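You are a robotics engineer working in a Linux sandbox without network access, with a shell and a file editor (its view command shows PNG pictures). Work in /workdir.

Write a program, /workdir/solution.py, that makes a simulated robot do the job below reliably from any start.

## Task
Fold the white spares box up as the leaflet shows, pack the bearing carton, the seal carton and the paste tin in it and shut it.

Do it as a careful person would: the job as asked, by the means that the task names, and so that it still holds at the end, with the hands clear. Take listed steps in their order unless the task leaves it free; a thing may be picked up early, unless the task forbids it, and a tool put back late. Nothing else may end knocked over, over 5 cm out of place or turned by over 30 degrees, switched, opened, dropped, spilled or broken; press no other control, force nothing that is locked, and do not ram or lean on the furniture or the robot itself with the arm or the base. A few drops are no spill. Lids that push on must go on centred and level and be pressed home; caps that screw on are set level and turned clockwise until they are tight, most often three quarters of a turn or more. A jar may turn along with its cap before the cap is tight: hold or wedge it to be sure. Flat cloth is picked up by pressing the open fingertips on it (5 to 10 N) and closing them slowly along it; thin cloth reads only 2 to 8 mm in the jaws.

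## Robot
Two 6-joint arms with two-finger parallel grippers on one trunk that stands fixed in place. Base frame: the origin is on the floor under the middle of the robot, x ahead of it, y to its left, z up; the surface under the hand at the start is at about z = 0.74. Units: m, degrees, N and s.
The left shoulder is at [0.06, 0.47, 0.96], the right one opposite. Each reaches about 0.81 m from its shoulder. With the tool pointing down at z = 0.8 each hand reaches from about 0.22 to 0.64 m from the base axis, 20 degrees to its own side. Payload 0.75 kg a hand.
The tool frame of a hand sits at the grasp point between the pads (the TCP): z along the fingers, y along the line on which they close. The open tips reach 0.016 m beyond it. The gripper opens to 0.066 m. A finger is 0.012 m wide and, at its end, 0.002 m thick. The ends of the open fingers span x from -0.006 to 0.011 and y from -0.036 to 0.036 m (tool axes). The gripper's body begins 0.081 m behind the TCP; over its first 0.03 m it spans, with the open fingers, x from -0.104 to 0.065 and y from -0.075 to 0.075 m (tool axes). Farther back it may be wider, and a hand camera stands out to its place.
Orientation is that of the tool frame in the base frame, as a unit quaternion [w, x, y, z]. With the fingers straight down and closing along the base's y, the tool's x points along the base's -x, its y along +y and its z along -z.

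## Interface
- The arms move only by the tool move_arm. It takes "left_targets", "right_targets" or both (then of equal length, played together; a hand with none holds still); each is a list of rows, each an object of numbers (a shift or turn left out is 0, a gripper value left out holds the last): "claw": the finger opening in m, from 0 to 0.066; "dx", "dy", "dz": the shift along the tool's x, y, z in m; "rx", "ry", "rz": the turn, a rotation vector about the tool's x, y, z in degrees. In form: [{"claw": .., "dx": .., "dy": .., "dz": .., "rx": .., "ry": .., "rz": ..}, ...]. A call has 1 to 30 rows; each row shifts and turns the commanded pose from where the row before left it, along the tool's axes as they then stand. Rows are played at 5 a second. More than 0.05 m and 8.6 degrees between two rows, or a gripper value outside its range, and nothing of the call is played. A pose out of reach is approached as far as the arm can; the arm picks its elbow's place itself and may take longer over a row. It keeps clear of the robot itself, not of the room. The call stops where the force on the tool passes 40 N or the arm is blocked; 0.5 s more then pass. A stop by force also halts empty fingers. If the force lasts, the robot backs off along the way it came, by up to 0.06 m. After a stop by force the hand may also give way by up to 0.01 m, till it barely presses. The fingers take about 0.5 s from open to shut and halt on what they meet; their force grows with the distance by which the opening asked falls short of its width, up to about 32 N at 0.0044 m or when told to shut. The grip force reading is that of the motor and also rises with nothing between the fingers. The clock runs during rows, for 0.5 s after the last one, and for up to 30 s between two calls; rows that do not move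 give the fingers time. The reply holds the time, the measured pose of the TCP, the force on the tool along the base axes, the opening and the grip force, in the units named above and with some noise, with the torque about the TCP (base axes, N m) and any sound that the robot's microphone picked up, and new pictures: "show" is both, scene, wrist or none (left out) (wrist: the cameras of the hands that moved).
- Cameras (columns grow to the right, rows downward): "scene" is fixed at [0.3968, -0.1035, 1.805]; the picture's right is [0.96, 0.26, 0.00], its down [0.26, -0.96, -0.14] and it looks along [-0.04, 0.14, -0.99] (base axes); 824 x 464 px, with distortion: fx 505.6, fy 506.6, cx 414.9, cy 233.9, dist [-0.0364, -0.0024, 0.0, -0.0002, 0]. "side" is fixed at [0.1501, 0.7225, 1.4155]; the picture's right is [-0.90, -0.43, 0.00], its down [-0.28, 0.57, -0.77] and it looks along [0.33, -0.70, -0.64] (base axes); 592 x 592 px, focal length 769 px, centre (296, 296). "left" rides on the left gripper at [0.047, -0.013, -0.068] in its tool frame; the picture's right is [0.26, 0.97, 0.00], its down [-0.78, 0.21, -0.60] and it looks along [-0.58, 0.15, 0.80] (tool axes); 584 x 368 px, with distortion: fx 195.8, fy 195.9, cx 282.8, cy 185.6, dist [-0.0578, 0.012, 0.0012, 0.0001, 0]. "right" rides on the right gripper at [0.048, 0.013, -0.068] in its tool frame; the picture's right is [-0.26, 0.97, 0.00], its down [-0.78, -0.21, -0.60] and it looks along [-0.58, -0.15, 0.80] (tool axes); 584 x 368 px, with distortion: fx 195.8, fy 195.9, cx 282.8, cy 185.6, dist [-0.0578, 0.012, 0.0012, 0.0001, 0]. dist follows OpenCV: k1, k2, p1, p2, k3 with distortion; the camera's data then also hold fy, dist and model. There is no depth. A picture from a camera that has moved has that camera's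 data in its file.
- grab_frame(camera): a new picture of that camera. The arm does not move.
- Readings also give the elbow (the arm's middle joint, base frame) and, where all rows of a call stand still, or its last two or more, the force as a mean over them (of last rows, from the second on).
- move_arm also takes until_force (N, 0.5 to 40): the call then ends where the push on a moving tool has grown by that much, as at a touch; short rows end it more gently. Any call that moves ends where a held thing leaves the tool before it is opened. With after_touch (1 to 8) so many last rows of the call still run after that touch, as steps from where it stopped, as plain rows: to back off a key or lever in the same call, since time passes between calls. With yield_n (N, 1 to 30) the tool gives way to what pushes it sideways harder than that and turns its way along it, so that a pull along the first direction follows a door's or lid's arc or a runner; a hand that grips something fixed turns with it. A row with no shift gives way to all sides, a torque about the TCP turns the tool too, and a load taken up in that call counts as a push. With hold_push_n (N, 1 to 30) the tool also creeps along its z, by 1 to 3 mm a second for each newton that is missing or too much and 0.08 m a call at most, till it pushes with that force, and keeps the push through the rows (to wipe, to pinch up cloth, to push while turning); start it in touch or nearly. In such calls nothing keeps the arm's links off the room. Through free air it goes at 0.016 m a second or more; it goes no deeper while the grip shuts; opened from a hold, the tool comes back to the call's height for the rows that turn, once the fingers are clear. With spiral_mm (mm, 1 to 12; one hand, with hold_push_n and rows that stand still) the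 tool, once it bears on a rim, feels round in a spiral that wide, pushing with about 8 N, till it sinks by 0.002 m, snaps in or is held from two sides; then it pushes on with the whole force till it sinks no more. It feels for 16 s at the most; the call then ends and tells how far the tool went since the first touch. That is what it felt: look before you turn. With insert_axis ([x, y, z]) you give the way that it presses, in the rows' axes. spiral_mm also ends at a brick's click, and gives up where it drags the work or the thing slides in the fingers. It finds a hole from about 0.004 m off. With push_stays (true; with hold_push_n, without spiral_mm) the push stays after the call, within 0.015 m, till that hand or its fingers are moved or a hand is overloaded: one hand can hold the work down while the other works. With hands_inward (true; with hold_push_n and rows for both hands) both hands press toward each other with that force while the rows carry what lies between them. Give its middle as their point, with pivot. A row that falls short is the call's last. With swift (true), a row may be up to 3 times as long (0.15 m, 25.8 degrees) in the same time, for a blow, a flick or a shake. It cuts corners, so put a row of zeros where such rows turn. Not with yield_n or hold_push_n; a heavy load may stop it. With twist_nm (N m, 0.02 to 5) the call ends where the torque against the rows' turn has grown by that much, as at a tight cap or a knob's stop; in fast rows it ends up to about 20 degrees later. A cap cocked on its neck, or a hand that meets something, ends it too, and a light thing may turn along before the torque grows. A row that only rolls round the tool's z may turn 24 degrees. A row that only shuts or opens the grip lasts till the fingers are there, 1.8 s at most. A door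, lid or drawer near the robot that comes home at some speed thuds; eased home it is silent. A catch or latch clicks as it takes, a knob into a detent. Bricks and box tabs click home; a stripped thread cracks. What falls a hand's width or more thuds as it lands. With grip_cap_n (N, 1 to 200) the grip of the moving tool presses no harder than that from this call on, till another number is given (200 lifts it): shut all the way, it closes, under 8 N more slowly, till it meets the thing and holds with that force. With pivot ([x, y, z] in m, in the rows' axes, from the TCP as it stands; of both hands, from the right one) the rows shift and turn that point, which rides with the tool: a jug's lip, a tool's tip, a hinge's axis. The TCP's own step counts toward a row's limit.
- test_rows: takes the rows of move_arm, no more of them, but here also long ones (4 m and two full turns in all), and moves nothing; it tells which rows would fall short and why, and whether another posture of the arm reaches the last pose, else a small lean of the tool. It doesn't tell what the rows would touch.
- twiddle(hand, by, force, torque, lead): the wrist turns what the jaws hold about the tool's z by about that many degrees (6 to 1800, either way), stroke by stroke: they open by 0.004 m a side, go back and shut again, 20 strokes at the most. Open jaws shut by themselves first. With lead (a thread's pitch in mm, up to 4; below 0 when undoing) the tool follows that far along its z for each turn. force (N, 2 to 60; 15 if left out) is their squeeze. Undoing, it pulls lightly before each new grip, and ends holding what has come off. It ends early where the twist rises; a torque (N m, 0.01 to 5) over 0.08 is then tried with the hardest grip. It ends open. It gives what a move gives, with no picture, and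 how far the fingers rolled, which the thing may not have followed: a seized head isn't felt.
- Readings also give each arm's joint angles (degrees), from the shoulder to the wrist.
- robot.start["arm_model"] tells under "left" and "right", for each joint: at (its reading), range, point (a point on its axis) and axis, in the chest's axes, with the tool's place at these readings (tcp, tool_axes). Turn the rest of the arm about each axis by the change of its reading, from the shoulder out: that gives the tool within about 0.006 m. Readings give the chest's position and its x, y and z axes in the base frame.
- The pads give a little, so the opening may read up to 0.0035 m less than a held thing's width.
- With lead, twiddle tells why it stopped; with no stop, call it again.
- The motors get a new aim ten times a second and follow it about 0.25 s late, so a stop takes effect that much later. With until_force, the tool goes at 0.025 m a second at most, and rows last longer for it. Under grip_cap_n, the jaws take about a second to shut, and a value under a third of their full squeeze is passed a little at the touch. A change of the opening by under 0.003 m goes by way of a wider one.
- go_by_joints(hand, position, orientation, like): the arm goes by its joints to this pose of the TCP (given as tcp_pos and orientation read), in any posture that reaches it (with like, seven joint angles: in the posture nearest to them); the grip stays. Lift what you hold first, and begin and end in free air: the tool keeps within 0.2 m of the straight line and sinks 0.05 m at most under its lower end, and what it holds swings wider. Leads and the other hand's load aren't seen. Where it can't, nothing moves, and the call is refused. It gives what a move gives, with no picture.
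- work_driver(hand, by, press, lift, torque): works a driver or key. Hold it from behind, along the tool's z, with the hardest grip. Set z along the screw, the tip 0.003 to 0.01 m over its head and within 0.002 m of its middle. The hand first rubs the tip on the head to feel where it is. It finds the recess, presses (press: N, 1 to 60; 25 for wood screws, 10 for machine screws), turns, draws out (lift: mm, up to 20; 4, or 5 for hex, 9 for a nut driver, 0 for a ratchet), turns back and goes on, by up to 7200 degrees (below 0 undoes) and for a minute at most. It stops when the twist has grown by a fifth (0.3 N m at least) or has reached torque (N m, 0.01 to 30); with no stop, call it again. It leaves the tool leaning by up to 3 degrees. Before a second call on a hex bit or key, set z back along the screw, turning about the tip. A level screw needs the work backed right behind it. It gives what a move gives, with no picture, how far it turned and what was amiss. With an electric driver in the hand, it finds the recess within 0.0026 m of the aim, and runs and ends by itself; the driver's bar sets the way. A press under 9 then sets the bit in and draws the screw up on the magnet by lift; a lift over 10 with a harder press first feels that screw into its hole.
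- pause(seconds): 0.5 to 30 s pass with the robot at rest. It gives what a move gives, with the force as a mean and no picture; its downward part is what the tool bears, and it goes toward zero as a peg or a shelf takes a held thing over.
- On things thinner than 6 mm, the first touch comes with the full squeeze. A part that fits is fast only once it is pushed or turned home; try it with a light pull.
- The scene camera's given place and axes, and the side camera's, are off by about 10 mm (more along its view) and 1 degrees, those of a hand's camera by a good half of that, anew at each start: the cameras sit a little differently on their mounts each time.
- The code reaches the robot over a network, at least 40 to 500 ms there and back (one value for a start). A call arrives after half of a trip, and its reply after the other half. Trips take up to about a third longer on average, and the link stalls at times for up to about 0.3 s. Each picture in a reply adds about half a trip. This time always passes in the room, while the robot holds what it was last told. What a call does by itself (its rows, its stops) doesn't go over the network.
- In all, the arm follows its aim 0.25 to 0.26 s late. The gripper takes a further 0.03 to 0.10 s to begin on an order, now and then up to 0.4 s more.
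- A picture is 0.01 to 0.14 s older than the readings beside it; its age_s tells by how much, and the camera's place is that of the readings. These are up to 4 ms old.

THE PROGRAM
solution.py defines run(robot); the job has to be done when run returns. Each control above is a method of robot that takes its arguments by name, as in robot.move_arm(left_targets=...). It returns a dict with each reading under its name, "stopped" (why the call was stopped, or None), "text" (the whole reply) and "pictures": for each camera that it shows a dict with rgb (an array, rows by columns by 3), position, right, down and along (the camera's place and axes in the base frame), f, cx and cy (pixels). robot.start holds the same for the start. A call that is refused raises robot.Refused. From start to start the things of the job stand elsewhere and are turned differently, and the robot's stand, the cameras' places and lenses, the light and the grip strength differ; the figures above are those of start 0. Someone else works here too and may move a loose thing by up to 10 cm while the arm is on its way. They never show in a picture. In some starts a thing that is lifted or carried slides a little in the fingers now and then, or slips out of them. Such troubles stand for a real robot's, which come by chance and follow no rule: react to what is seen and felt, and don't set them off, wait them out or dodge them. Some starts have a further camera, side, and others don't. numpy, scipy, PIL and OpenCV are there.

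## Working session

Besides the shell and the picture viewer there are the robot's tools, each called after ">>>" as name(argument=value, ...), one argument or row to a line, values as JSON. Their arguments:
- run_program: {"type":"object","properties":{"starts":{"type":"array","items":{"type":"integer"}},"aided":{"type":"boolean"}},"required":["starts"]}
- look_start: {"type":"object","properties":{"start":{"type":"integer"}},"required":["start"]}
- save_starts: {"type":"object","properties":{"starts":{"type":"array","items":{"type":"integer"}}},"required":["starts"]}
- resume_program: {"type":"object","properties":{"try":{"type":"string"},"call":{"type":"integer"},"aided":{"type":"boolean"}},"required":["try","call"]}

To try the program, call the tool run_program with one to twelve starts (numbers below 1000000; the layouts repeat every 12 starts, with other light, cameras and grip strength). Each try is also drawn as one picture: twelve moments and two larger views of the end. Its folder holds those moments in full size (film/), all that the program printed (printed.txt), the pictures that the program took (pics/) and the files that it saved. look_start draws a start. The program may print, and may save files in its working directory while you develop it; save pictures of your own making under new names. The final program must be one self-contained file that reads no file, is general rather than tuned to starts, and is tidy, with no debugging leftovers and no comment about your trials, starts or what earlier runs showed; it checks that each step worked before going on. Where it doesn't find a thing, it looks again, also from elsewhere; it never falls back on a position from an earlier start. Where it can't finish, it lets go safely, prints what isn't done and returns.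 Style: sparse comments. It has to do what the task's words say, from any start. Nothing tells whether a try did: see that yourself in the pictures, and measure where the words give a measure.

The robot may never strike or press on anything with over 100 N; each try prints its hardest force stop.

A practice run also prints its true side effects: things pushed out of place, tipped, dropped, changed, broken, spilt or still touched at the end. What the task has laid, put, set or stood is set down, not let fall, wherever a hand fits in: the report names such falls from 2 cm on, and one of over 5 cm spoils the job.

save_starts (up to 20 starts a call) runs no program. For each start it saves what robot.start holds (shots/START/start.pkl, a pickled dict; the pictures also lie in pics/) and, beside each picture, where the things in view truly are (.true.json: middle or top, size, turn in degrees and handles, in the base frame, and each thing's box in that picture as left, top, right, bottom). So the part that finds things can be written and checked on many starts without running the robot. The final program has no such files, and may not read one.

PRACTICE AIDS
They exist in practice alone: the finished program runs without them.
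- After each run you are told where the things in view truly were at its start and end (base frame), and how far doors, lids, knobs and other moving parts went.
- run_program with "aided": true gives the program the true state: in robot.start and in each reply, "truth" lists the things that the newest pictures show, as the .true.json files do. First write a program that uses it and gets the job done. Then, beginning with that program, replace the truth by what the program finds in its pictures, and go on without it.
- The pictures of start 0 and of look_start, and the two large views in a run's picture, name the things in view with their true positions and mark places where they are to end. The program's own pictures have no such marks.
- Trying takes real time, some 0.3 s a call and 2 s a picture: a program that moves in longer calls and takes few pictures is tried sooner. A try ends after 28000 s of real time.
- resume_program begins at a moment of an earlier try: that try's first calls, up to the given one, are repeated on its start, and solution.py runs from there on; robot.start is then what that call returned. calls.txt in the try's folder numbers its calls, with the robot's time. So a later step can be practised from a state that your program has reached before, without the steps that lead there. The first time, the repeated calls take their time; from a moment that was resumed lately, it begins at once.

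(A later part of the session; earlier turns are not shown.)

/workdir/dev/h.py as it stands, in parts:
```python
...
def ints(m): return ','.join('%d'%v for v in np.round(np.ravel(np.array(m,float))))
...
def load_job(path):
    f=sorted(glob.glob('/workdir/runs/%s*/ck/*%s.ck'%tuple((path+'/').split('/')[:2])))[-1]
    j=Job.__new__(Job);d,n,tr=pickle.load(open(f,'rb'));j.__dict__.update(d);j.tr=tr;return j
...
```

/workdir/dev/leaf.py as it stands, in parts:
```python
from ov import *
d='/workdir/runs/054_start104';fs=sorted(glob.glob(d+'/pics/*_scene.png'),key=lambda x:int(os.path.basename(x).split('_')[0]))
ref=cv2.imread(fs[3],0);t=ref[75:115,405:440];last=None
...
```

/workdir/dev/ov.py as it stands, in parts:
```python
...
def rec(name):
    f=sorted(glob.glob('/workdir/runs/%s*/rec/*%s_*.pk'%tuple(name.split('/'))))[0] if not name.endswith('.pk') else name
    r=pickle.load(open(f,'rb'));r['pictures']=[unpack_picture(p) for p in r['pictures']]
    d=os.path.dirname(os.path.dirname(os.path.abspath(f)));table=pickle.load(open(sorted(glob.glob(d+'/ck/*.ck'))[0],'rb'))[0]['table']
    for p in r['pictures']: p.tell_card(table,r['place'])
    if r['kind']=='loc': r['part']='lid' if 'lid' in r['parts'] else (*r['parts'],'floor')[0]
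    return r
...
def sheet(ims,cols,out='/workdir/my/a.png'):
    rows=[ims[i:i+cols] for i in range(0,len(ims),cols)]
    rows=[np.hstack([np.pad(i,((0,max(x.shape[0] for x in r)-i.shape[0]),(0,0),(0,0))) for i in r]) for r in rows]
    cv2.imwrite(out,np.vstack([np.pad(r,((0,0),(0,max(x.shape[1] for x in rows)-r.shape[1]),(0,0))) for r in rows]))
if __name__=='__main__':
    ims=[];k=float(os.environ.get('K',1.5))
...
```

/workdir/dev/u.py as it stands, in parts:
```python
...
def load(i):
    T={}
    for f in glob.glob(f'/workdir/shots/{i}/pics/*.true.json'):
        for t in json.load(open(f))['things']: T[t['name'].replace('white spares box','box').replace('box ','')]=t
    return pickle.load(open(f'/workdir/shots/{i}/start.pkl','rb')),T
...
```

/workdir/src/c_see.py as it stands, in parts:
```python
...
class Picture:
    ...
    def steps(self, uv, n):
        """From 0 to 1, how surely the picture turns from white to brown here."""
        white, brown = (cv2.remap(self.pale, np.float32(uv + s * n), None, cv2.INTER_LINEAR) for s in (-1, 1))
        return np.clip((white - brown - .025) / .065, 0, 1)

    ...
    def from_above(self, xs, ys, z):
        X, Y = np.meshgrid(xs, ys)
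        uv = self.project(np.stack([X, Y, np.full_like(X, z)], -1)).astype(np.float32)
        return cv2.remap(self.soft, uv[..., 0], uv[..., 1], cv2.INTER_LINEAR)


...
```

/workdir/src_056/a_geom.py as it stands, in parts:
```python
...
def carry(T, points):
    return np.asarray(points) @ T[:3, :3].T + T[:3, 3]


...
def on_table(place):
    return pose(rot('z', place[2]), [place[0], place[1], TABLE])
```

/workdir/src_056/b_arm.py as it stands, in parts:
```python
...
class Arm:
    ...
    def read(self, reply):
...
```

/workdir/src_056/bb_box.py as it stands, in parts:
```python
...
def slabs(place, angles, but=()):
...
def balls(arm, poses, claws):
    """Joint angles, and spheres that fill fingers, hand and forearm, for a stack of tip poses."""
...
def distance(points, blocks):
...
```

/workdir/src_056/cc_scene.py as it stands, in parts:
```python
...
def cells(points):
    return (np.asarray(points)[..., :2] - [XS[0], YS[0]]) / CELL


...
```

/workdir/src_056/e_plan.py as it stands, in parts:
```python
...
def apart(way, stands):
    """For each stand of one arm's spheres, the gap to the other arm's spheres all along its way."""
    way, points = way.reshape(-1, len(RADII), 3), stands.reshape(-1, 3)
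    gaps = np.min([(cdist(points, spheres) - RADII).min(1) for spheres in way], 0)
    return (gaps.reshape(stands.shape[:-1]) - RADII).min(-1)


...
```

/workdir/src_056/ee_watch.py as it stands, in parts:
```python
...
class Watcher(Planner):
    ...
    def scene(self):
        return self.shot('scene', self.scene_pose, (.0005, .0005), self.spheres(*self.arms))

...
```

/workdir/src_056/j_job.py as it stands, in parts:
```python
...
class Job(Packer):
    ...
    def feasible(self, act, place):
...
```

```bash
cd /workdir && head -c 3000 runs/056_start116/log.txt; ls runs/056_start116 runs/056_start116/pics | head -60
```

```text
## survey t=0 
11 bearing carton 0.00 0,0,0; 
11 bearing carton 0.00 0,0,0; 
11 bearing carton 0.00 0,0,0; 
11 seal carton 0.40 485,-427,51; 
11 seal carton 0.40 485,-427,51; 
11 seal carton 0.38 485,-427,51; 
11 paste tin 0.35 374,-30,0; 
11 paste tin 0.33 374,-30,0; 
11 paste tin 0.28 374,-29,0; r 6 0.84 0,0,0; 
60 bearing carton 0.00 0,0,0 err -465,-12,-54; 
60 bearing carton 0.00 0,0,0 err -465,-12,-54; 
60 bearing carton 0.00 0,0,0 err -465,-12,-54; 
60 seal carton 0.40 489,-423,51 err -25,-375,57; 
60 seal carton 0.40 489,-424,51 err -26,-376,57; 
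60 seal carton 0.39 489,-423,51 err -25,-375,57; 
60 paste tin 0.35 378,-27,0 err 1,-2,0; 
60 paste tin 0.33 378,-27,0 err 1,-2,0; 
60 paste tin 0.28 378,-25,0 err 1,0,0; 
63 bearing carton 0.00 0,0,0 err -465,-12,-54; 
66 bearing carton 0.00 0,0,0 err -465,-12,-54; 
69 bearing carton 0.00 0,0,0 err -465,-12,-54; 
72 bearing carton 0.84 464,9,234 err -1,-3,0; 
75 bearing carton 0.84 465,10,234 err 0,-2,0; 
81 seal carton 0.40 489,-423,51 err -25,-375,57; 
84 seal carton 0.00 0,0,0 err -515,48,6; 
87 seal carton 0.49 486,-424,51 err -29,-376,57; 
90 seal carton 0.92 515,-52,-6 err 0,-4,0; 
93 seal carton 0.88 515,-52,-8 err 0,-4,-2; 
99 paste tin 0.35 378,-27,0 err 1,-2,0; 
102 paste tin 0.43 225,-77,0 err -153,-52,0; 
105 paste tin 0.09 548,-350,0 err 170,-325,0; 
108 paste tin 0.54 558,39,0 err 180,64,0; 
111 paste tin 0.56 630,-36,0 err 253,-11,0; 
114 paste tin 0.92 377,-30,0 err -1,-5,0; 
117 paste tin 0.91 377,-29,0 err -1,-4,0; (ck 118) 
## fold_sides t=232 
121 bearing carton 0.83 465,9,234 err 0,-3,0; 
121 bearing carton R 465,9,234 672,-342,564 24: 
125 bearing carton 0.75 465,13,234 err 0,1,0;  o33 e1,2,-2 F16 |  o33 e2,4,9 F15 | 
   [136] right hand out of reach, approached as far as the arm can: row 1 (row 1: the arm can't take that pose from this posture; short by 0.0 m and 3.0 degrees)

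140 bearing carton 0.85 671,-342,203 err -3,-2,-2; => 388,-273,-34  0.82/406 (ck 146) 
149 seal carton 0.91 515,-52,-6 err 0,-4,0; 
149 seal carton R 515,-52,-6 640,-262,-8 32: 
154 seal carton 0.00 0,0,0 err -602,65,-2; 
154 TROUBLE the seal carton is in the way (the seal carton is not where it was) 0.00 ; => 388,-273,-34  0.83/400 (ck 162) 
165 seal carton 0.88 602,-69,0 err 0,-4,-2; 
165 seal carton R 602,-69,0 640,-262,54 40: 
170 seal carton 0.80 601,-66,0 err -1,-1,-2;  o44 e0,2,-1 F6 |  o44 e1,0,0 F10 | 
186 seal carton 0.94 642,-264,54 err 1,-2,-1; => 373,-267,-34  0.71/361 (ck 192) 
195 paste tin 0.92 379,-28,0 err 1,-3,0; 
195 paste tin R 379,-28,0 624,-166,270 32: 
199 paste tin 0.90 377,-28,0 err -1,-3,0;  o42 e-1,1,-1 F7 |  o42 e1,1,1 F8 | 
212 paste tin 0.92 624,-169,0 err -3,-4,0; => 373,-267,-34  0.71/367 (ck 218) 
218 side+ R 0,0,-1 8 33,55,42: 0 o57 e3,0,1 F27 | 9 o56 e0,-1,1 F22 | 20 o56 e0,-1,1 F21 | 30 o55 e0,-1,1 F19 | 39 o54 e0,0,1 F25 | => 370,-266,-35 Sf14 0.80/120 (ck 239) 
239 side+ R 0,0,-1 14 47,51,78: 16 o62 e7,-2,1 F24 | 29 o55 e2,-2,0 F21 | 44 o54 e2,-2,0 F20 | 58 o52 runs/056_start116:
calls.txt
ck
film
film.png
log.txt
pics
printed.txt
rec
solution.py

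runs/056_start116/pics:
000_left.json
000_left.png
000_right.json
000_right.png
000_scene.json
000_scene.png
000_side.json
000_side.png
005_scene.json
005_scene.png
006_left.json
006_left.png
009_scene.json
009_scene.png
010_right.json
010_right.png
012_scene.json
012_scene.png
017_right.json
017_right.png
023_right.json
023_right.png
029_right.json
029_right.png
036_right.json
036_right.png
041_right.json
041_right.png
048_right.json
048_right.png
054_right.json
054_right.png
059_scene.json
059_scene.png
060_scene.json
060_scene.png
064_scene.json
064_scene.png
065_left.json
065_left.png
068_scene.json
068_scene.png
069_right.json
069_right.png
071_scene.json
071_scene.png
075_scene.json
075_scene.png
```

```bash
cd /workdir && cat src/b_arm.py src/bb_box.py | head -270
```

```text
# ---------------------------------------------------------------- arms

SIDE = {'left': 1, 'right': -1}
UPPER, CRANK, FORE, HAND = np.hypot(.3, .05955), np.arctan2(.05955, .3), .3, .19974
LOW = np.radians([-172, -100, 24, -172, -102, -172])
HIGH = np.radians([172, 68, 156, 172, 123, 172])
STIFFNESS = np.array([145, 265, 227, 70, 50, 10])
TIP = pose(p=[.0025, 0, .0155])
WIDE = 0.066


def shoulder(hand):
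    return np.array([.06, .47 * SIDE[hand], .96])


def forward(hand, q):
    A = rot('z', q[0])
    B = A @ rot('y', q[1] + q[2])
    R = B @ rot('z', q[3]) @ rot('y', q[4]) @ rot('z', q[5])
    upper = (A @ rot('y', q[1] + CRANK))[:, 2]
    return pose(R, shoulder(hand) + UPPER * upper + FORE * B[:, 2] + HAND * R[:, 2])


def inverse(hand, T):
    """Joint angles for one pose or a stack of poses."""
    x, y, z = np.moveaxis(T[..., :3, 3] - HAND * T[..., :3, 2] - shoulder(hand), -1, 0)
    bend = np.arccos(np.clip((x * x + y * y + z * z - UPPER ** 2 - FORE ** 2) / (2 * UPPER * FORE), -1, 1))
    q1, q3 = np.arctan2(y, x), bend + CRANK
    q2 = np.arctan2(np.hypot(x, y), z) - CRANK - np.arctan2(FORE * np.sin(bend), UPPER + FORE * np.cos(bend))
    c1, s1, c, s = (np.asarray(v)[..., None] for v in (np.cos(q1), np.sin(q1), np.cos(q2 + q3), np.sin(q2 + q3)))
    out, across = c1 * T[..., 0, :3] + s1 * T[..., 1, :3], c1 * T[..., 1, :3] - s1 * T[..., 0, :3]
    under, ahead = c * out - s * T[..., 2, :3], s * out + c * T[..., 2, :3]
    return np.stack([q1, q2, q3, np.arctan2(across[..., 2], under[..., 2]), np.arccos(np.clip(ahead[..., 2], -1, 1)),
                     np.arctan2(ahead[..., 1], -ahead[..., 0])], -1)


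def drag(q):
    """Middle and half width of the band by which each joint trails its command."""
    rising = .85 + 1.24 * np.sin(q[1] + CRANK) + .88 * np.sin(q[1] + q[2])
    plus = np.array([-.14, .22, .03, -.17, -.2, -.13])
    minus = np.array([.15, rising, .87, .17, .25, .17])
    return np.radians(plus + minus) / 2, np.radians(minus - plus) / 2


class Step(NamedTuple):
    """A pose of the fingertips, the opening asked for, and a force to exert at a spot of the hand."""
    pose: np.ndarray
    claw: float
    push: np.ndarray = np.zeros(3)
    spot: np.ndarray = np.zeros(3)

    def shifted(self, by):
        return self._replace(pose=pose(p=by) @ self.pose)

    def raised(self, by):
        return self.shifted([0, 0, by])

    def pressing(self, force):
        return self._replace(push=np.array([0, 0, -force]))

    def opened(self, claw):
        return self._replace(claw=claw)

    def toward(self, other, s):
        return Step(blend(self.pose, other.pose, s), other.claw, self.push + s * (other.push - self.push), other.spot)


class Arm:
    """One arm. Its poses are true poses of the point between the fingertips' ends."""

    def __init__(self, hand):
        self.hand = hand
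        self.errors = np.zeros(21)
        self.mount = None
        self.command = None
        self.way = np.zeros(6)
        self.trim = np.zeros(6)
        self.step = Step(np.eye(4), WIDE)
        self.claw = WIDE
        self.ready = self.at_rest = False

    def read(self, reply):
        q = np.radians(np.delete(reply[self.hand + '_joint angles'], 2))
        q[[0, 3, 5]] *= -SIDE[self.hand]
        miss = reply[self.hand + '_tcp_pos'] - forward(self.hand, q)[:3, 3]
        J = self.jacobian(q)
        self.q = q + J.T @ np.linalg.solve(J @ J.T + .003 * np.eye(3), miss)
        self.opening = reply[self.hand + '_opening']
        self.force = np.array(reply[self.hand + '_contact_force'])

    def jacobian(self, q, point=(0, 0, 0)):
        at = carry(forward(self.hand, q), point)
        return np.array([carry(forward(self.hand, q + d), point) - at for d in 1e-5 * np.eye(6)]).T / 1e-5

    def effort(self, q, step):
        """By how much the joints must be commanded beyond q to push as the step asks."""
        if not step.push.any():
            return np.zeros(6)
        return step.push @ self.jacobian(q, carry(TIP, step.spot)) / STIFFNESS

    def base(self, errors=None):
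        foot = shoulder(self.hand)
        return pose(p=foot) @ nudge((self.errors if errors is None else errors)[6:12]) @ pose(p=-foot)

    def true(self, q, errors=None):
        e = self.errors if errors is None else errors
        q = q + e[:6]
        q[2] += .011 * np.sin(q[1] + q[2])
        return self.base(e) @ forward(self.hand, q) @ TIP @ pose(p=e[12:15])

    def eye(self, errors=None):
        return self.mount @ nudge((self.errors if errors is None else errors)[15:])

    @property
    def tip(self):
        return self.true(self.q)

    def joints(self, T):
        read = inv(self.base()) @ T @ inv(TIP)
        for _ in range(4):
            q = inverse(self.hand, read) - self.errors[:6]
            read = forward(self.hand, q + self.errors[:6]) @ inv(self.true(q)) @ T
        return q

    def reaches(self, T):
        q = self.joints(T)
        return bool(np.all(q > LOW) and np.all(q < HIGH))

    def commands(self, steps):
        """Commanded poses that take the joints through the steps in spite of their friction."""
        at, out = self.joints(self.step.pose) if self.step.push.any() else self.q, []
        for step in steps:
            q = np.clip(self.joints(step.pose), LOW - .02, HIGH + .02)
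            change, effort = q - at, self.effort(q, step)
            way = np.sign(effort) if norm(step.push) > norm(self.step.push) + 4 else self.way
            moves = (np.abs(change) > np.radians(.4 if effort.any() else .12)) | (change * way > 0)
            way = np.where(moves, np.sign(change), way)
            self.trim = self.trim * (way == self.way) * np.exp(-np.abs(change) / .2)
            self.way, self.step, at = way, step, np.where(moves, q, at)
            middle, half = drag(q)
            if way[1] < 0 and step.push[2] < -.9 * norm(step.push):
                half[1] *= -.4
            out.append(forward(self.hand, q - middle + half * way + self.trim + effort))
        return out

    def make_up(self, share=1.):
        short = self.joints(self.step.pose) - self.q
        self.trim = np.clip(self.trim + share * short * ((short * self.way > 0) | (short * self.trim < 0)), -.016, .016)

    def row_to(self, T, claw):
        D = inv(self.command) @ T
        values = np.r_[D[:3, 3], np.degrees(turn_of(D[:3, :3]))]
        row = dict(zip(('dx', 'dy', 'dz', 'rx', 'ry', 'rz'), map(float, values.round(9))))
        self.command, claw = T, float(np.clip(claw, 0, WIDE))
        if abs(claw - self.claw) > .003:
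            row['claw'] = self.claw = claw
        return row


def steps_between(A, B, shift, degrees):
    angle = np.degrees(norm(turn_of(A[:3, :3].T @ B[:3, :3])))
    return max(1, int(np.ceil(max(norm(B[:3, 3] - A[:3, 3]) / shift, angle / degrees) - 1e-6)))


# ---------------------------------------------------------------- the box

# Box frame: origin under the middle of the floor, y toward the front wall, z up; figures in mm.
# Each panel: its parent, the middle of its crease, the way it points when flat, and its outline.
def mirrored(half):
    return half + [(-x, y) for x, y in half[::-1]]


def panel_table():
    panels = {
        'floor': (None, (0, 0), (0, 1), mirrored([(86.5, -81.5), (86.5, 81.5)])),
        'front': ('floor', (0, 81.5), (0, 1), mirrored([(86.5, 81.5), (86.5, 132.5)])),
        'top': ('front', (0, 132.5), (0, 1), mirrored([(83.3, 132.5), (83.3, 139)])),
        'inner': ('top', (0, 139), (0, 1), mirrored([(83.3, 139), (80.5, 187.3), (64, 187.3), (62, 190.3),
                                                     (32, 190.3), (30, 187.3)])),
        'back': ('floor', (0, -81.5), (0, -1), mirrored([(86.5, -133), (86.5, -81.5)])),
        'lid': ('back', (0, -133), (0, -1), mirrored([(82.7, -285.5), (82.7, -133)])),
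        'tuck': ('lid', (0, -285.5), (0, -1), mirrored([(65.4, -328), (77.2, -285.5)]))}
    for m, s in ((1, '+'), (-1, '-')):
        for name, parent, (x, y), (u, v), outline in (
                ('side', 'floor', (86.5, 0), (1, 0), [(86.5, -78.5), (137, -78.5), (137, 78.5), (86.5, 78.5)]),
                ('front ear', 'side' + s, (112, 78.5), (0, 1),
                 [(89.2, 78.5), (135, 78.5), (135, 117), (125, 137), (89.2, 137)]),
                ('back ear', 'side' + s, (112, -78.5), (0, -1),
                 [(89.2, -137), (125, -137), (135, -117), (135, -78.5), (89.2, -78.5)]),
                ('wing', 'lid', (82.7, -208), (1, 0), [(82.7, -278.5), (124.6, -262.2), (124.6, -185.5), (116.8, -170),
                                                       (106.2, -153.6), (94.7, -142.5), (82.7, -138.2)])):
            panels[name + s] = (parent, (m * x, y), (m * u, v), [(m * a, b) for a, b in outline[::m]])
    return panels


PANELS = panel_table()
UP = np.array([0, 0, 1.])


def family(name):
    return [name] + [n for child, (parent, *_) in PANELS.items() if parent == name for n in family(child)]


@cache
def crease(name):
    """Frame of a crease in the flat blank: x into the panel, y along the crease, z up."""
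    _, (x, y), (u, v), _ = PANELS[name]
    return pose(rot('z', np.arctan2(v, u)), [x * MM, y * MM, CARD / 2])


@lru_cache(200)
def creased(name, angle):
    return crease(name) @ pose(rot('y', -np.radians(angle))) @ inv(crease(name))


def folded(place, angles):
    """For each panel, the motion that takes it from the flat blank to where it is."""
    frames = {None: on_table(place)}
    for name, (parent, *_) in PANELS.items():
        frames[name] = frames[parent] @ creased(name, angles.get(name, 0))
    return frames


def slabs(place, angles, but=()):
    frames, out = folded(place, angles), []
    for name, (*_, outline) in PANELS.items():
        if name not in but:
            low, high = np.r_[np.min(outline, 0) * MM, 0], np.r_[np.max(outline, 0) * MM, CARD]
            out.append((frames[name] @ pose(p=(low + high) / 2), (high - low) / 2))
    return out


# ---------------------------------------------------------------- room for the hands

FINGER_BALLS = np.array([(0, 2, -5, 3), (0, 6, -16, 6), (0, 7, -30, 10), (-9, 11, -47, 11), (9, 11, -47, 11),
                         (-16, 13, -67, 13), (16, 13, -67, 13), (0, 14, -85, 16)]) * MM
BODY_BALLS = np.array([(x, y, -107, 13) for x in (-18, 13) for y in (-64, -32, 0, 32, 64)] + [
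    (50, -13, -97, 18), (50, 13, -97, 18), (-88, 0, -143, 33), (-55, 0, -135, 24),
    (0, 0, -145, 44), (0, 0, -180, 40), (0, 0, -215, 40)]) * MM
FINGERS = 2 * len(FINGER_BALLS)
RADII = np.r_[FINGER_BALLS[:, 3], FINGER_BALLS[:, 3], BODY_BALLS[:, 3], [.04] * 6]


def balls(arm, poses, claws):
    """Joint angles, and spheres that fill fingers, hand and forearm, for a stack of tip poses."""
    q = inverse(arm.hand, inv(arm.base()) @ poses @ inv(TIP))
    finger = FINGER_BALLS[:, :3] + np.asarray(claws)[..., None, None] * [0, .5, 0]
    body = np.broadcast_to(BODY_BALLS[:, :3], finger.shape[:-2] + (len(BODY_BALLS), 3))
    local = np.concatenate([finger, finger * [1, -1, 1], body], -2)
    centres = local @ np.swapaxes(poses[..., :3, :3], -1, -2) + poses[..., None, :3, 3]
    a, b = q[..., 0], q[..., 1] + CRANK
    elbow = shoulder(arm.hand) + UPPER * np.stack([np.cos(a) * np.sin(b), np.sin(a) * np.sin(b), np.cos(b)], -1)
    wrist, elbow = centres[..., -1:, :], carry(arm.base(), elbow)[..., None, :]
    forearm = wrist + np.linspace(.15, 1, 6)[:, None] * (elbow - wrist)
    return q - arm.errors[:6], np.concatenate([centres, forearm], -2)


def distance(points, blocks):
    best = np.full(points.shape[:-1], np.inf)
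    for T, half in blocks:
        beyond = np.abs((points - T[:3, 3]) @ T[:3, :3]) - half
        best = np.minimum(best, norm(np.maximum(beyond, 0), axis=-1) + np.minimum(beyond.max(-1), 0))
    return best
```

```bash
cd /workdir && cat > dev/tm.py <<'EOF'
"""table map of runs: tm.py glob -> my/a.png"""
from ov import *
import json
def tmap(d,ck=0):
    f=sorted(glob.glob(d+'/ck/*.ck'))[ck];J,n,tr=pickle.load(open(f,'rb'));t=J['table']
    ps=[p for p in sorted(glob.glob(d+'/pics/*_scene.png')) if int(os.path.basename(p).split('_')[0])<=min(n,62)]
    c=json.load(open(ps[-1][:-3]+'json'));p=Picture(dict(c,rgb=cv2.imread(ps[-1])[...,::-1].copy()));p.pose=J['scene_pose']
    im=np.uint8(np.clip(p.from_above(XS,YS,TABLE),0,255))[...,::-1].copy()
    for m,col in ((t.depth>0,(0,255,0)),(t.clutter,(0,0,255))):
        cv2.drawContours(im,cv2.findContours(np.uint8(m),cv2.RETR_LIST,cv2.CHAIN_APPROX_NONE)[0],-1,col,1)
    for T,half in t.boards:
        P=carry(T,np.array(list(product((-1,1),repeat=3)))*half);cv2.polylines(im,[cv2.convexHull(np.int32(cells(P)))],True,(255,0,0),1)
    if 'leaflet' in tr: cv2.circle(im,tuple(np.int32(cells(np.array(tr['leaflet']['centre']))).tolist()),3,(255,0,255),-1)
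    im=np.ascontiguousarray(im[::-1]);cv2.putText(im,d.split('start')[-1],(4,16),0,.6,(0,255,255),2)
    return im
if __name__=='__main__':
    ds=[d for g in sys.argv[1:] for d in sorted(glob.glob('/workdir/runs/%s'%g))]
    sheet([tmap(d) for d in ds],int(os.environ.get('C',5)))
EOF
dev/py dev/tm.py '056*'
```

```text
(no output)
```

View /workdir/my/a.png

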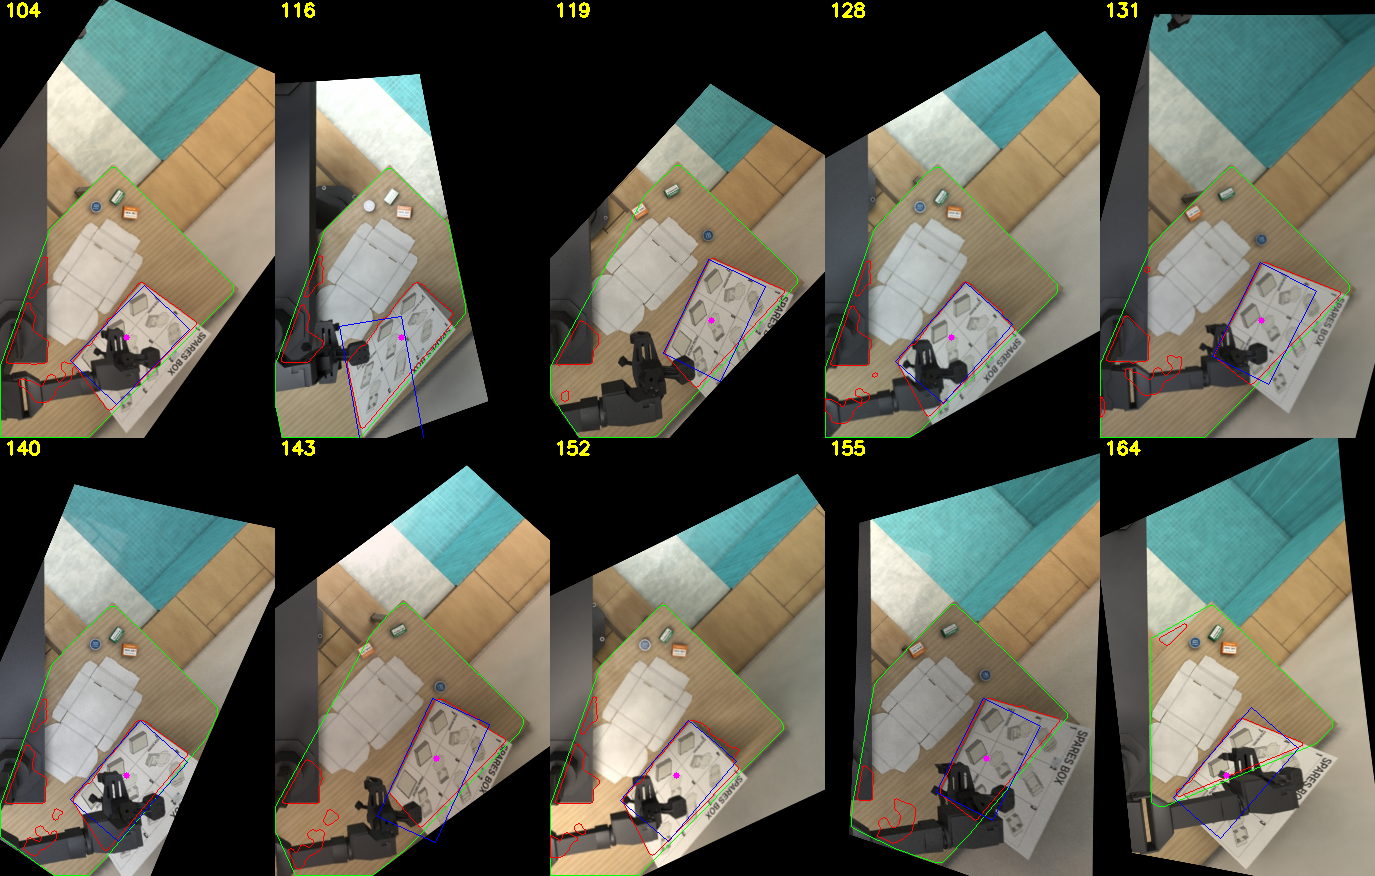

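```bash
cd /workdir; grep -n -E '^(5[5-9][0-9]|6[0-9][0-9]|70[0-9])|\[6' runs/056_start119/log.txt | cut -c1-330; echo; grep -n -E '^(5[5-9][0-9]|6[0-9][0-9]|7[0-4][0-9])|\[6|^ *Ef|^ *F[0-9]' runs/056_start128/log.txt | cut -c1-600; echo;  sed -n '/## fold_front/,/## fold_lid/p' runs/056_start116/log.txt | cut -c1-600
```

```text
34:559 back ear- R 0,0,1 169: 165 o2 e3,0,0 F9 | => 379,-161,-27 Sn90 0.76/37 (ck 584) 
36:584 TROUBLE the inner wall is flat (no arm can get at the inner) 0.00 ; => 379,-161,-27  0.75/99 (ck 592) 
37:592 inner L -12,-40,1 8 26,57,35: 1 o61 e-2,2,2 F23 | 9 o60 e-2,1,2 F27 | 17 o58 e-1,2,2 F31 | 24 o56 e0,1,1 F28 | 30 o53 e1,2,0 F29 | => 377,-163,-28 I-1 0.74/105 (ck 612) 
38:612 slide R 375,-175,-26:  o2 e0,1,0 F12 | => 374,-175,-26  0.75/148 (ck 629) 
39:629 inner R 12,-10,-1 8 26,57,33: 0 o60 e-1,0,-1 F29 | 8 o60 e-1,-2,-1 F27 | 16 o60 e-1,-3,-1 F26 | 23 o56 e-1,-3,-1 F21 | 30 o54 e-1,-5,-1 F25 | => 370,-184,-26 I-1 0.73/106 (ck 654) 
40:654 inner R 12,0,-1 8 26,57,33: 1 o58 e0,2,-1 F29 | 8 o58 e-1,-1,-1 F28 | 16 o58 e-1,-3,-1 F25 | 24 o57 e-1,-3,-1 F25 | 32 o57 e-1,-3,0 F25 | => 367,-189,-26 I1 0.72/111 (ck 679) 
41:679 inner R 12,0,-1 8 26,57,35: 2 o57 e-2,0,0 F19 | 9 o57 e-2,-2,-1 F27 | 17 o56 e-2,-3,-1 F27 | 25 o56 e-2,-3,-1 F27 | 33 o56 e-2,-3,0 F26 | => 365,-195,-26 I2 0.71/110 (ck 703) 

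41:566 inner R 12,-10,-1 8 26,57,34: 1 o56 e-3,1,1 F19 | 7 o54 e-3,-2,-1 F27 | 14 o54 e-4,-4,-1 F25 | 22 o54 e-4,-4,-1 F25 | 30 o54 e-4,-7,-1 F25 | => 379,-182,-20 I0 0.84/83 (ck 587) 
42:587 inner R 12,0,-1 8 26,57,34: 1 o60 e-2,1,0 F19 | 8 o59 e-2,-2,0 F27 | 17 o59 e-3,-3,0 F26 | 24 o58 e-3,-3,0 F25 | 33 o58 e-3,-4,1 F25 | => 378,-189,-20 I3 0.84/84 (ck 608) 
43:608 TROUBLE the front wall is not locked (no arm can get at the front wall) 0.00 ; => 378,-189,-20  0.84/117 (ck 614) 
44:614 slide R 396,-150,-23:  o2 e0,0,-1 F13 | => 396,-151,-22  0.85/116 (ck 629) 
45:629 front L 0: F3 T13 I50 o0 e7,7,5 F5 | F87 T1 I23 o0 e1,-4,4 F8 | F91 T5 I28 b2,-8,2 o44 e6,6,9 F37 | 
46:   [642] stopped in row 5 (left hand): the force on the tool passed its limit at 40 N (the readings are from after the stop)
48:642 TROUBLE the front wall is not locked (an arm was stopped in row 5 (left hand): the force on the tool passed its limit at 40 N) 0.00 ; => 398,-164,-18 Efn90 Eff90 F90 T88 I91 0.73/0   !!TRUE 0,-1,0 F50 I24 => 399,-165,-18  0.72/0   !!TRUE 0,-2,0 F50 I24 => 399,-165,-19  0.72/0   !!TRUE 0,-2,0 F50 I24 (ck 673) 
49:676 top R 78: Sn87 Eff92 F50 T1 I23 o0 e0,0,0 F3 |  o0 e-1,0,-1 F4 |  o0 e0,-2,-5 F7 | Sn92 Efn99 o0 e2,-4,-6 F20 | => 398,-165,-18  0.73/0   !!TRUE 0,-1,0 F50 I24 => 399,-165,-18 F46 T37 I68 0.77/0   !!TRUE 0,-1,0 F50 I24 => 399,-165,-18 F90 T88 I91 0.72/0   !!TRUE 0,-2,0 F50 I24 (ck 710) 
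50:713 top R 78: Eff92 F50 T1 I23 o0 e-2,-1,0 F3 |  o0 e-1,0,-1 F4 | Sn90 Efn96 o0 e1,-3,-5 F11 | => 398,-165,-18  0.72/0   !!TRUE 0,-1,0 F50 I24 => 398,-165,-18 F46 T37 I68 0.77/0   !!TRUE 0,-1,0 F50 I24 => 399,-165,-18 F90 T88 I91 0.72/0   !!TRUE 0,-2,0 F50 I24 (ck 746) 
52:746 wing+ R 10,-10,-1 8 33,47,43: 0 o50 e2,-2,0 F27 | 10 o50 e0,-2,0 F21 | 21 o49 e0,-1,0 F20 | 30 o44 e1,-1,0 F18 | 12 o38 e-2,0,-2 F14 | => 393,-160,-20  0.73/52 (ck 771) 

## fold_front t=1226 
605 inner R 12,-20,-1 8 26,57,34: 1 o60 e-1,4,1 F22 | 8 o60 e-2,-3,0 F26 | 16 o60 e-2,-3,0 F25 | 25 o59 e-2,-4,1 F24 | 34 o58 e-2,-4,1 F24 | 
   [618] stopped in row 1 (right hand): the held thing left the tool
=> 389,-179,-22 Efn92 I3 0.78/96 (ck 629) 
629 front L 0: F6 T12 I50 o0 e7,5,8 F7 | F88 T1 I24 o0 e6,-4,19 F14 | Efn106 Eff115 F92 T20 I51 o44 e-3,1,-2 F17 | 
   [642] stopped in row 19 (left hand): the force on the tool passed its limit at 40 N (the readings are from after the stop)

642 TROUBLE the front wall is not locked (an arm was stopped in row 19 (left hand): the force on the tool passed its limit at 40 N) 0.00 ; => 390,-182,-23 F31 T26 I48 0.58/69   !!TRUE 0,-1,0 F52 I50 (ck 653) 
653 TROUBLE the front wall is not locked (no arm can get at the front wall) 0.00 ; => 390,-182,-23 F51 T41 I73 0.77/30   !!TRUE 0,-1,0 I50 (ck 659) 
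659 front L 0: T19 I31 o0 e0,-1,0 F6 | F88 o0 e-3,-3,2 F13 | T30 I47 o45 e-4,-2,-2 F13 | Eff90 T40 I104 o30 e-3,-5,12 F17 | T49 I115 o18 e-3,-7,5 F13 | 
676 top R 75: Sn88 Sf88 Efn90 F90 T61 I119 o0 e0,0,0 F18 |  o0 e-1,1,2 F10 |  o0 e-1,1,1 F20 | 
   [686] heard: click, click
T81 I100 o0 e0,1,0 F23 | I96 o0 e0,1,-1 F25 | T87 I93 o0 e0,1,-1 F28 | T91 I90 o0 e0,1,-2 F32 | => 391,-181,-23 Sn90 Sf90 T88 I91 0.79/19 (ck 704) 
## fold_lid t=1435 
```

```bash
cd /workdir && for d in runs/056_start*; do echo $d; grep -E '^[0-9]+ (bearing carton|seal carton|paste tin) [LR] ' $d/log.txt | cut -c1-60 | tr '\n' ' ' | sed 's/ carton//g;s/paste //g'; echo; done
```

```text
runs/056_start104
65 bearing R 464,9,234 624,-294,504 24:  93 seal R 516,-52,-6 640,-198,-6 40:  118 tin R 378,-28,0 624,-118,300 32:  971 seal R 641,-199,-6 288,-534,264 40:  1002 tin R 624,-119,0 256,-150,120 32:  1127 tin R 256,-151,0 411,-161,79 8:  1162 seal R 281,-536,264 388,-100,-11 16:  1179 seal R 282,-536,264 388,-100,-11 16:  1208 seal R 489,-420,317 388,-100,-11 16:  1240 bearing R 626,-298,144 459,-118,169 16:  
runs/056_start116
121 bearing R 465,9,234 672,-342,564 24:  149 seal R 515,-52,-6 640,-262,-8 32:  165 seal R 602,-69,0 640,-262,54 40:  195 tin R 379,-28,0 624,-166,270 32:  
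runs/056_start119
63 seal R 356,-45,215 400,-550,213 0:  298 bearing R 485,35,210 304,-598,240 32:  
runs/056_start128
62 bearing R 461,11,234 624,-294,504 24:  90 seal R 511,-54,168 640,-198,174 40:  116 tin R 374,-28,0 256,-694,330 32:  1033 seal R 640,-200,-5 256,-150,117 32:  1183 tin R 252,-691,0 417,-159,50 0:  1222 seal R 259,-150,117 390,-99,171 8:  1253 bearing R 624,-295,144 462,-108,171 16:  
runs/056_start131
65 bearing R 500,23,209 400,-566,239 32:  95 seal R 369,-53,212 464,-502,513 0:  824 seal R 464,-501,153 304,-566,393 8:  1118 tin R 632,-157,0 413,-163,229 32:  1167 seal R 303,-567,35 389,-104,-11 8:  1217 bearing R 396,-566,239 461,-119,169 0:  
runs/056_start140
61 bearing R 462,11,234 640,-262,534 24:  90 seal R 513,-50,-6 624,-182,-6 32:  117 tin R 375,-28,0 272,-742,0 0:  1098 tin R 267,-739,0 414,-164,-11 0:  1135 seal R 624,-183,-6 390,-104,-11 24:  1164 bearing R 638,-263,176 461,-121,169 16:  
runs/056_start143
63 bearing R 489,29,210 400,-550,239 32:  92 seal R 359,-49,213 336,-630,213 0:  990 tin R 653,-191,0 288,-550,90 40:  1151 tin R 284,-547,0 409,-169,49 8:  1188 seal R 332,-631,213 382,-106,168 0:  1221 bearing R 398,-551,237 458,-118,168 0:  
runs/056_start152
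61 bearing R 460,10,234 640,-262,534 24:  87 seal R 512,-52,-6 624,-182,-6 32:  116 tin R 375,-29,0 256,-726,330 0:  1027 tin R 252,-724,0 415,-145,291 0:  1061 seal R 622,-183,-6 389,-86,-9 24:  
runs/056_start155
63 bearing R 493,28,209 400,-550,239 32:  92 seal R 362,-49,215 320,-598,212 8:  1090 tin R 628,-151,0 414,-159,289 32:  1118 seal R 319,-596,210 385,-105,-11 8:  1151 bearing R 398,-548,239 461,-120,168 0:  
runs/056_start164
61 bearing R 457,16,234 624,-214,536 24:  89 seal R 509,-46,-6 624,-134,26 32:  
```

```bash
cd /workdir && for d in runs/050_start* runs/056_start*; do echo -n "${d##*start}: "; grep -E '^[0-9]+ inner [LR] ' $d/log.txt | sed -E 's/^[0-9]+ inner //; s/: .*\| ([0-9]+) o[0-9]+ e[^|]*\|/ ->\1/; s/=> [-0-9,]+//; s/0\.[0-9]+\/[0-9]+.*//' | tr '\n' ';' ; echo; grep -E '^[0-9]+ front [LR] ' $d/log.txt | sed -E 's/^[0-9]+ front L 0:/    /; s/ o[0-9]+//g' | cut -c1-200; done
```

```text
60: L 0,0,1 8 33,56,42 ->38  I3 ;
472 front L -35,0,1 15,-30,46,30,0 -70,35,0,-90: F7 T12 I46 b3,-3,-2 e5,2,5 F6 | F81 T-0 I22 b5,-5,-3 e5,-5,12 F15 | F90 T14 I48 b5,-5,-3 e-1,-3,2 F14 | T23 I133 b5,-5,-3 e-3,-5,1 F12 | T55 I123 b3,-4
61: L 0,-10,1 8 33,56,42 ->39  Sn87 I4 ;
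413 front L -35,0,1 15,-30,46,30,0 -70,35,0,-90: F8 T12 I47 e5,1,5 F5 | F84 T-0 I22 b3,-4,-3 e4,-6,14 F9 | F90 T14 I47 b3,-4,-3 e-2,-1,2 F14 | T84 I81 b3,-4,-3 e-5,-1,-5 F15 | T69 I109 b2,-4,-2 e-5,-7
62: L 0,0,1 8 33,56,42 ->38  I4 ;
451 front L -35,0,1 15,-30,46,30,0 -70,35,0,-90: F8 T12 I46 b2,-3,-2 e6,2,6 F5 | F83 T-0 I21 b3,-4,-3 e4,-5,11 F15 | F90 T14 I46 b3,-4,-3 e1,-1,2 F13 | 
512 front L -35,0,1 15,-30,46,30,0 -70,35,0,-90: Efn89 Eff89 F50 T12 I78 e2,-3,5 F5 | F85 e-1,-2,0 F12 | Efn92 Eff92 F80 e0,2,-4 F11 | Sn88 Efn90 F90 T27 I130 e-6,-1,-9 F14 | T55 I123 e-6,-2,-9 F7 | 
63: L 12,0,1 8 33,56,42 ->29 ;L 12,-10,1 8 33,56,44 ->42 ;
550 front L -35,0,1 15,-30,46,30,0 -70,35,0,-90: F12 T12 I44 e5,0,5 F5 | F84 T0 I22 b3,-3,-2 e5,-5,12 F14 | F90 T15 I50 b3,-3,-2 e-1,-2,1 F13 | Sn90 Sf90 Efn90 T95 I65 b3,-3,-2 e-4,-2,-4 F12 | T76 I93
64: L 12,0,1 8 33,56,42 ->36  I4 ;
460 front L -35,0,1 15,-30,46,30,0 -70,40,0,-90: Sn90 Ebn92 F11 T12 I45 e5,1,6 F5 | F82 T0 I22 b2,-2,-2 e3,-2,11 F15 | F91 T15 I49 b2,-2,-2 e-2,-1,1 F16 | Efn90 T91 I71 b2,-2,-2 e-5,-1,-5 F10 | T73 I9
65: L 0,-10,1 8 33,56,42 ->38  Efn92 I3 ;
465 front L -35,0,1 15,-30,46,30,0 -70,35,0,-90: F7 T12 I46 b2,-3,-2 e4,2,5 F6 | F70 T0 I21 b5,-7,-4 e0,-1,1 F12 | F90 T14 I45 b5,-7,-4 e-2,-2,2 F16 | Sf90 Efn90 T96 I64 b5,-7,-4 e-5,-6,1 F13 | T76 I9
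66: L 0,0,1 8 33,56,42 ->40  T3 I5 ;
469 front L -35,0,1 15,-30,46,30,0 -70,35,0,-90: F12 T12 I44 e6,0,8 F5 | F74 T-0 I21 b4,-5,-2 e2,-1,0 F11 | F90 T14 I48 b4,-5,-2 e0,-4,2 F13 | T18 I137 b4,-5,-2 e-4,-5,0 F12 | T42 I128 e-8,-8,-7 F6 | 
67: L 12,0,1 8 33,56,42 ->38  I4 ;
487 front L -25,10,1 15,-30,46,30,0 -70,25,0,-90: F9 T16 I44 e6,1,6 F5 | Ebf92 F83 T4 I20 b2,-3,-1 e5,-5,12 F15 | F90 T17 I44 b2,-3,-1 e1,-3,3 F13 | T72 I96 b2,-3,-1 e-3,2,-8 F15 | T70 I110 b2,-3,-1 e
68: R 12,-10,-1 8 26,57,34 ->32  I1 ;R 12,0,-1 8 26,57,35 ->35  I3 ;
673 front L 35,-20,1 30,-20,22,90,135 70,-35,17,90: F6 T12 I51 e7,5,7 F4 | F86 T1 I23 e4,-3,12 F13 | Efn94 Eff92 F91 T20 I52 e-2,-2,-1 F16 | Sf86 Efn90 Eff89 T49 I106 e-7,-5,-1 F10 | T58 I121 e-6,-4,-
69: L 12,0,1 8 33,56,42 ->40  I4 ;
445 front L -35,0,1 15,-30,46,30,0 -70,35,0,-90: Eff90 F9 T12 I46 e5,1,5 F6 | F86 T0 I23 b3,-2,-2 e3,-6,12 F14 | F90 T13 I50 b3,-2,-2 e-2,-2,2 F12 | T17 I135 b3,-2,-2 e-6,-5,-3 F10 | T38 I129 e-8,-7,-
70: L 0,0,1 8 33,56,42 ->40  T3 I6 ;
487 front L -35,0,1 15,-30,46,30,0 -70,35,0,-90: F12 T12 I45 e6,0,7 F4 | Ebf96 F82 T0 I22 b4,-6,-3 e9,-5,18 F17 | F90 T14 I48 b4,-6,-3 e-1,-3,2 F14 | T24 I112 b4,-6,-3 e0,-12,19 F19 | T37 I117 b4,-6,-
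526 front L -35,0,1 15,-20,35,30,-135 -70,35,0,-90: Sn89 Efn89 T34 I69 e2,-2,4 F4 | F82 e0,-1,0 F10 | F78 e0,2,-5 F10 | F89 T51 I114 e-4,3,-11 F14 | T56 I122 e-5,-4,-10 F3 | 
71: R 12,-20,-1 8 26,57,34 ->33  I2 ;R 12,0,-1 8 26,57,36 ->36  I3 ;
633 front L 35,-30,1 30,-20,8,30,90 70,-25,0,90: T15 I51 e5,8,5 F5 | F80 T-0 I26 b1,-5,-2 e10,1,19 F12 | Eff94 F91 T13 I56 b1,-5,-2 e-2,-1,0 F14 | Sn84 Efn90 Eff90 T24 I116 b1,-5,-2 e-3,-8,14 F30 | T3
104: R 12,-10,-1 8 26,57,34 ->32  I0 ;R 12,0,-1 8 26,57,34 ->37  I3 ;
     F5 T12 I52 e7,5,6 F5 | F86 T1 I25 b2,-3,-2 e8,-2,19 F14 | Efn94 Eff94 F91 T20 I53 b2,-3,-1 e0,1,-2 F17 | Efn90 Eff90 T96 I64 b2,-3,-1 e-7,-2,-9 F17 | T70 I109 b2,-3,-1 e-6,-3,-9 F15 | 
116: R 12,-20,-1 8 26,57,34 ->34 ;
     F6 T12 I50 e7,5,8 F7 | F88 T1 I24 e6,-4,19 F14 | Efn106 Eff115 F92 T20 I51 e-3,1,-2 F17 | 
     T19 I31 e0,-1,0 F6 | F88 e-3,-3,2 F13 | T30 I47 e-4,-2,-2 F13 | Eff90 T40 I104 e-3,-5,12 F17 | T49 I115 e-3,-7,5 F13 | 
119: L -12,-40,1 8 26,57,35 ->30  I-1 ;R 12,-10,-1 8 26,57,33 ->30  I-1 ;R 12,0,-1 8 26,57,33 ->32  I1 ;R 12,0,-1 8 26,57,35 ->33  I2 ;
128: R 12,-10,-1 8 26,57,34 ->30  I0 ;R 12,0,-1 8 26,57,34 ->33  I3 ;
     F3 T13 I50 e7,7,5 F5 | F87 T1 I23 e1,-4,4 F8 | F91 T5 I28 b2,-8,2 e6,6,9 F37 | 
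131: R 12,0,-1 8 26,57,34 ->0  I-1 ;R 12,0,-1 8 26,57,32 ->32  I1 ;R 12,10,-1 8 33,56,43 ->40  I5 ;
     F5 T19 I41 e6,7,6 F5 | F82 T7 I20 e6,-1,11 F7 | Eff92 F91 T23 I45 e0,-2,1 F15 | Sn90 Sf90 Efn90 Eff90 T96 I63 e-6,-3,-5 F16 | T70 I111 e-5,-5,-4 F13 | 
140: R 12,-10,-1 8 26,57,34 ->31  I1 ;R 12,0,-1 8 26,57,35 ->33  I3 ;
     F5 T16 I48 e8,6,7 F6 | F88 T5 I23 e7,-5,19 F15 | Efn105 Eff97 F91 T23 I48 e-1,0,-2 F17 | 
143: R 12,-10,-1 8 26,57,34 ->31  I-0 ;R 12,0,-1 8 26,57,33 ->34  I1 ;R 12,0,-1 8 26,57,36 ->38  I3 ;
     Ebn91 T14 I50 e6,9,5 F6 | F80 T0 I24 b0,-4,-2 e-1,-1,1 F12 | Eff96 F91 T16 I57 b0,-4,-2 e-1,-2,0 F15 | Sn84 Eff91 T24 I113 b0,-4,-2 e-2,-8,18 F28 | T37 I118 b0,-5,-2 e-1,-10,16 F25 | 
152: R 12,-10,-1 8 26,57,34 ->31  I-1 ;R 12,0,-1 8 26,57,33 ->35  I3 ;
     Ebn91 F4 T13 I51 e6,6,6 F5 | F88 T-0 I24 e7,-6,19 F15 | Efn100 Eff101 F91 T16 I53 e-2,-2,0 F17 | Sn86 Efn90 Eff90 T41 I115 e-8,-4,-7 F8 | T49 I122 e-8,-6,-11 F19 | 
155: R 12,-10,-1 8 26,57,34 ->32  I1 ;R 12,0,-1 8 26,57,35 ->35  I2 ;
     T15 I50 e6,8,6 F5 | F78 T-0 I24 b1,-5,-2 e0,-1,1 F13 | Efn95 Eff100 F91 T15 I56 b1,-6,-2 e-2,0,0 F17 | Efn90 Eff90 T24 I114 b1,-6,-2 e-3,-8,15 F34 | Sn86 T42 I120 b1,-6,-2 e-2,-9,13 F21 | 
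164: 
```

```bash
cd /workdir && cat > dev/rf.py <<'EOF'
from h import *
import re
STATES=[(90,1,23),(90,8,35),(90,15,50),(90,25,70),(90,35,95)]
for d in sorted(glob.glob('/workdir/runs/%s*'%sys.argv[1])):
    for n in re.findall(r'^(\d+) front L',open(d+'/log.txt').read(),re.M):
        try: j=load_job('%s/%04d'%(os.path.basename(d),int(n)))
        except Exception as e: continue
        got=[]
        old=Job.choose
        def ch(j,*a,**k): r=old(j,*a,**k);got.append(r);return r
        Job.choose=ch;j.rehearsing=False;ok=j.feasible(j.roll_front,j.place);Job.choose=old
        if not ok: print(d[-3:],n,'infeasible');continue
        plan,hold=got[-1];B=on_table(j.place);T=inv(B)@hold.steps[0].pose
        gaps=[(distance(hold.balls[0],slabs(j.place,{**j.angles,**dict(zip(('front','top','inner'),s))},[n for n in PANELS if n!='inner']))-RADII).min() for s in STATES]
        print(d[-3:],n,ints(j.place*[1e3,1e3,57.3]),'hold',ints(T[:3,3]*1e3),'z',ints(T[:3,2]*100),'x',ints(T[:3,0]*100),'gap to inner',ints(np.array(gaps)*1e3),'hands',ints(apart(plan.balls,hold.balls)*1e3))
EOF
dev/py dev/rf.py 056; dev/py dev/rf.py 050 | head -20
```

```text
104 665 407,-160,-22 hold 29,-36,3 z -12,7,-99 x -23,97,10 gap to inner 33,19,15,34,59 hands 37
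116 629 389,-179,-22 hold 25,-21,4 z -32,19,-93 x -93,-27,26 gap to inner 24,16,22,33,48 hands 43
116 659 390,-182,-23 hold 29,-15,4 z -32,19,-93 x -21,94,26 gap to inner 24,11,10,26,44 hands 47
128 629 396,-151,-22 hold 41,-21,3 z -12,7,-99 x -96,-26,10 gap to inner 10,6,19,26,44 hands 35
131 632 365,-161,-29 hold 30,-20,3 z -2,14,-99 x -99,-17,0 gap to inner 18,13,23,31,45 hands 35
140 663 397,-165,-23 hold 25,-21,4 z -32,19,-93 x -92,-29,26 gap to inner 24,16,22,33,48 hands 42
143 641 377,-160,-29 hold 30,-20,3 z -2,14,-99 x -99,-14,0 gap to inner 18,13,23,31,45 hands 34
152 627 407,-159,-23 hold 25,-21,4 z -33,19,-93 x -92,-29,26 gap to inner 24,16,22,33,48 hands 42
155 622 376,-162,-29 hold 30,-20,3 z -2,14,-99 x -99,-15,0 gap to inner 18,13,23,31,45 hands 34
t60 472 405,-25,3 hold 16,-27,6 z 18,70,-69 x -17,-67,-72 gap to inner 109,96,79,67,66 hands 41
t61 413 395,-42,1 hold 16,-27,6 z 16,70,-69 x -15,-68,-72 gap to inner 109,96,79,67,66 hands 41
t62 451 404,-28,3 hold 16,-27,6 z 17,70,-69 x -16,-67,-72 gap to inner 109,96,79,67,66 hands 41
t62 512 403,-25,3 hold 16,-27,6 z 17,70,-69 x -16,-68,-72 gap to inner 109,96,79,67,66 hands 41
t63 550 405,-27,3 hold 16,-27,6 z 17,70,-69 x -17,-67,-72 gap to inner 109,96,79,67,66 hands 41
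t64 460 406,-37,3 hold 16,-27,6 z 18,70,-69 x -18,-67,-72 gap to inner 108,95,79,67,66 hands 41
t65 465 405,-26,3 hold 16,-27,6 z 17,70,-69 x -17,-67,-72 gap to inner 109,96,79,67,66 hands 41
t66 469 405,-27,3 hold 16,-27,6 z 17,70,-69 x -17,-67,-72 gap to inner 109,96,79,67,66 hands 41
t67 487 383,-31,4 hold 16,-27,6 z 17,70,-69 x -16,-68,-72 gap to inner 109,96,79,67,66 hands 41
t68 673 396,-166,-23 hold 25,-21,4 z -33,18,-93 x -92,-29,26 gap to inner 24,16,22,33,48 hands 42
t69 445 404,-27,3 hold 16,-27,6 z 17,70,-69 x -17,-67,-72 gap to inner 109,96,79,67,66 hands 41
t70 487 405,-30,3 hold 16,-27,6 z 18,70,-69 x -17,-67,-72 gap to inner 109,96,79,67,66 hands 41
t70 526 419,-13,6 hold 19,-18,5 z 17,55,-82 x 84,35,41 gap to inner 72,61,58,49,54 hands 27
t71 633 376,-160,-29 hold 30,-20,3 z -2,14,-99 x -99,-15,0 gap to inner 18,13,23,31,45 hands 34
```

```bash
cd /workdir && sed -n '630,646p' runs/056_start128/calls.txt | cut -c1-260; ls runs/056_start128/pics | grep png | awk -F_ '$1>620 && $1<680' | tr '\n' ' '; cat solution.py
```

```text
630 1228.1 s move_arm
631 1229.8 s move_arm
632 1230.6 s move_arm
633 1230.7 s grab_frame
634 1232.2 s move_arm
635 1235.7 s move_arm
636 1237.2 s move_arm
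637 1238.0 s move_arm
638 1238.1 s grab_frame
639 1244.0 s move_arm
640 1248.2 s move_arm
641 1252.2 s move_arm
642 1253.8 s move_arm
643 1256.5 s move_arm
644 1259.1 s move_arm
645 1265.0 s move_arm
646 1265.8 s go_by_joints
629_right.png 632_scene.png 637_right.png 650_right.png 653_scene.png 656_right.png 659_scene.png 663_right.png 671_right.png 674_scene.png 678_right.png import sys; sys.path.insert(0,'/workdir/dev')
import h
def run(robot): h.main(robot,cheat=False,full=False)
```

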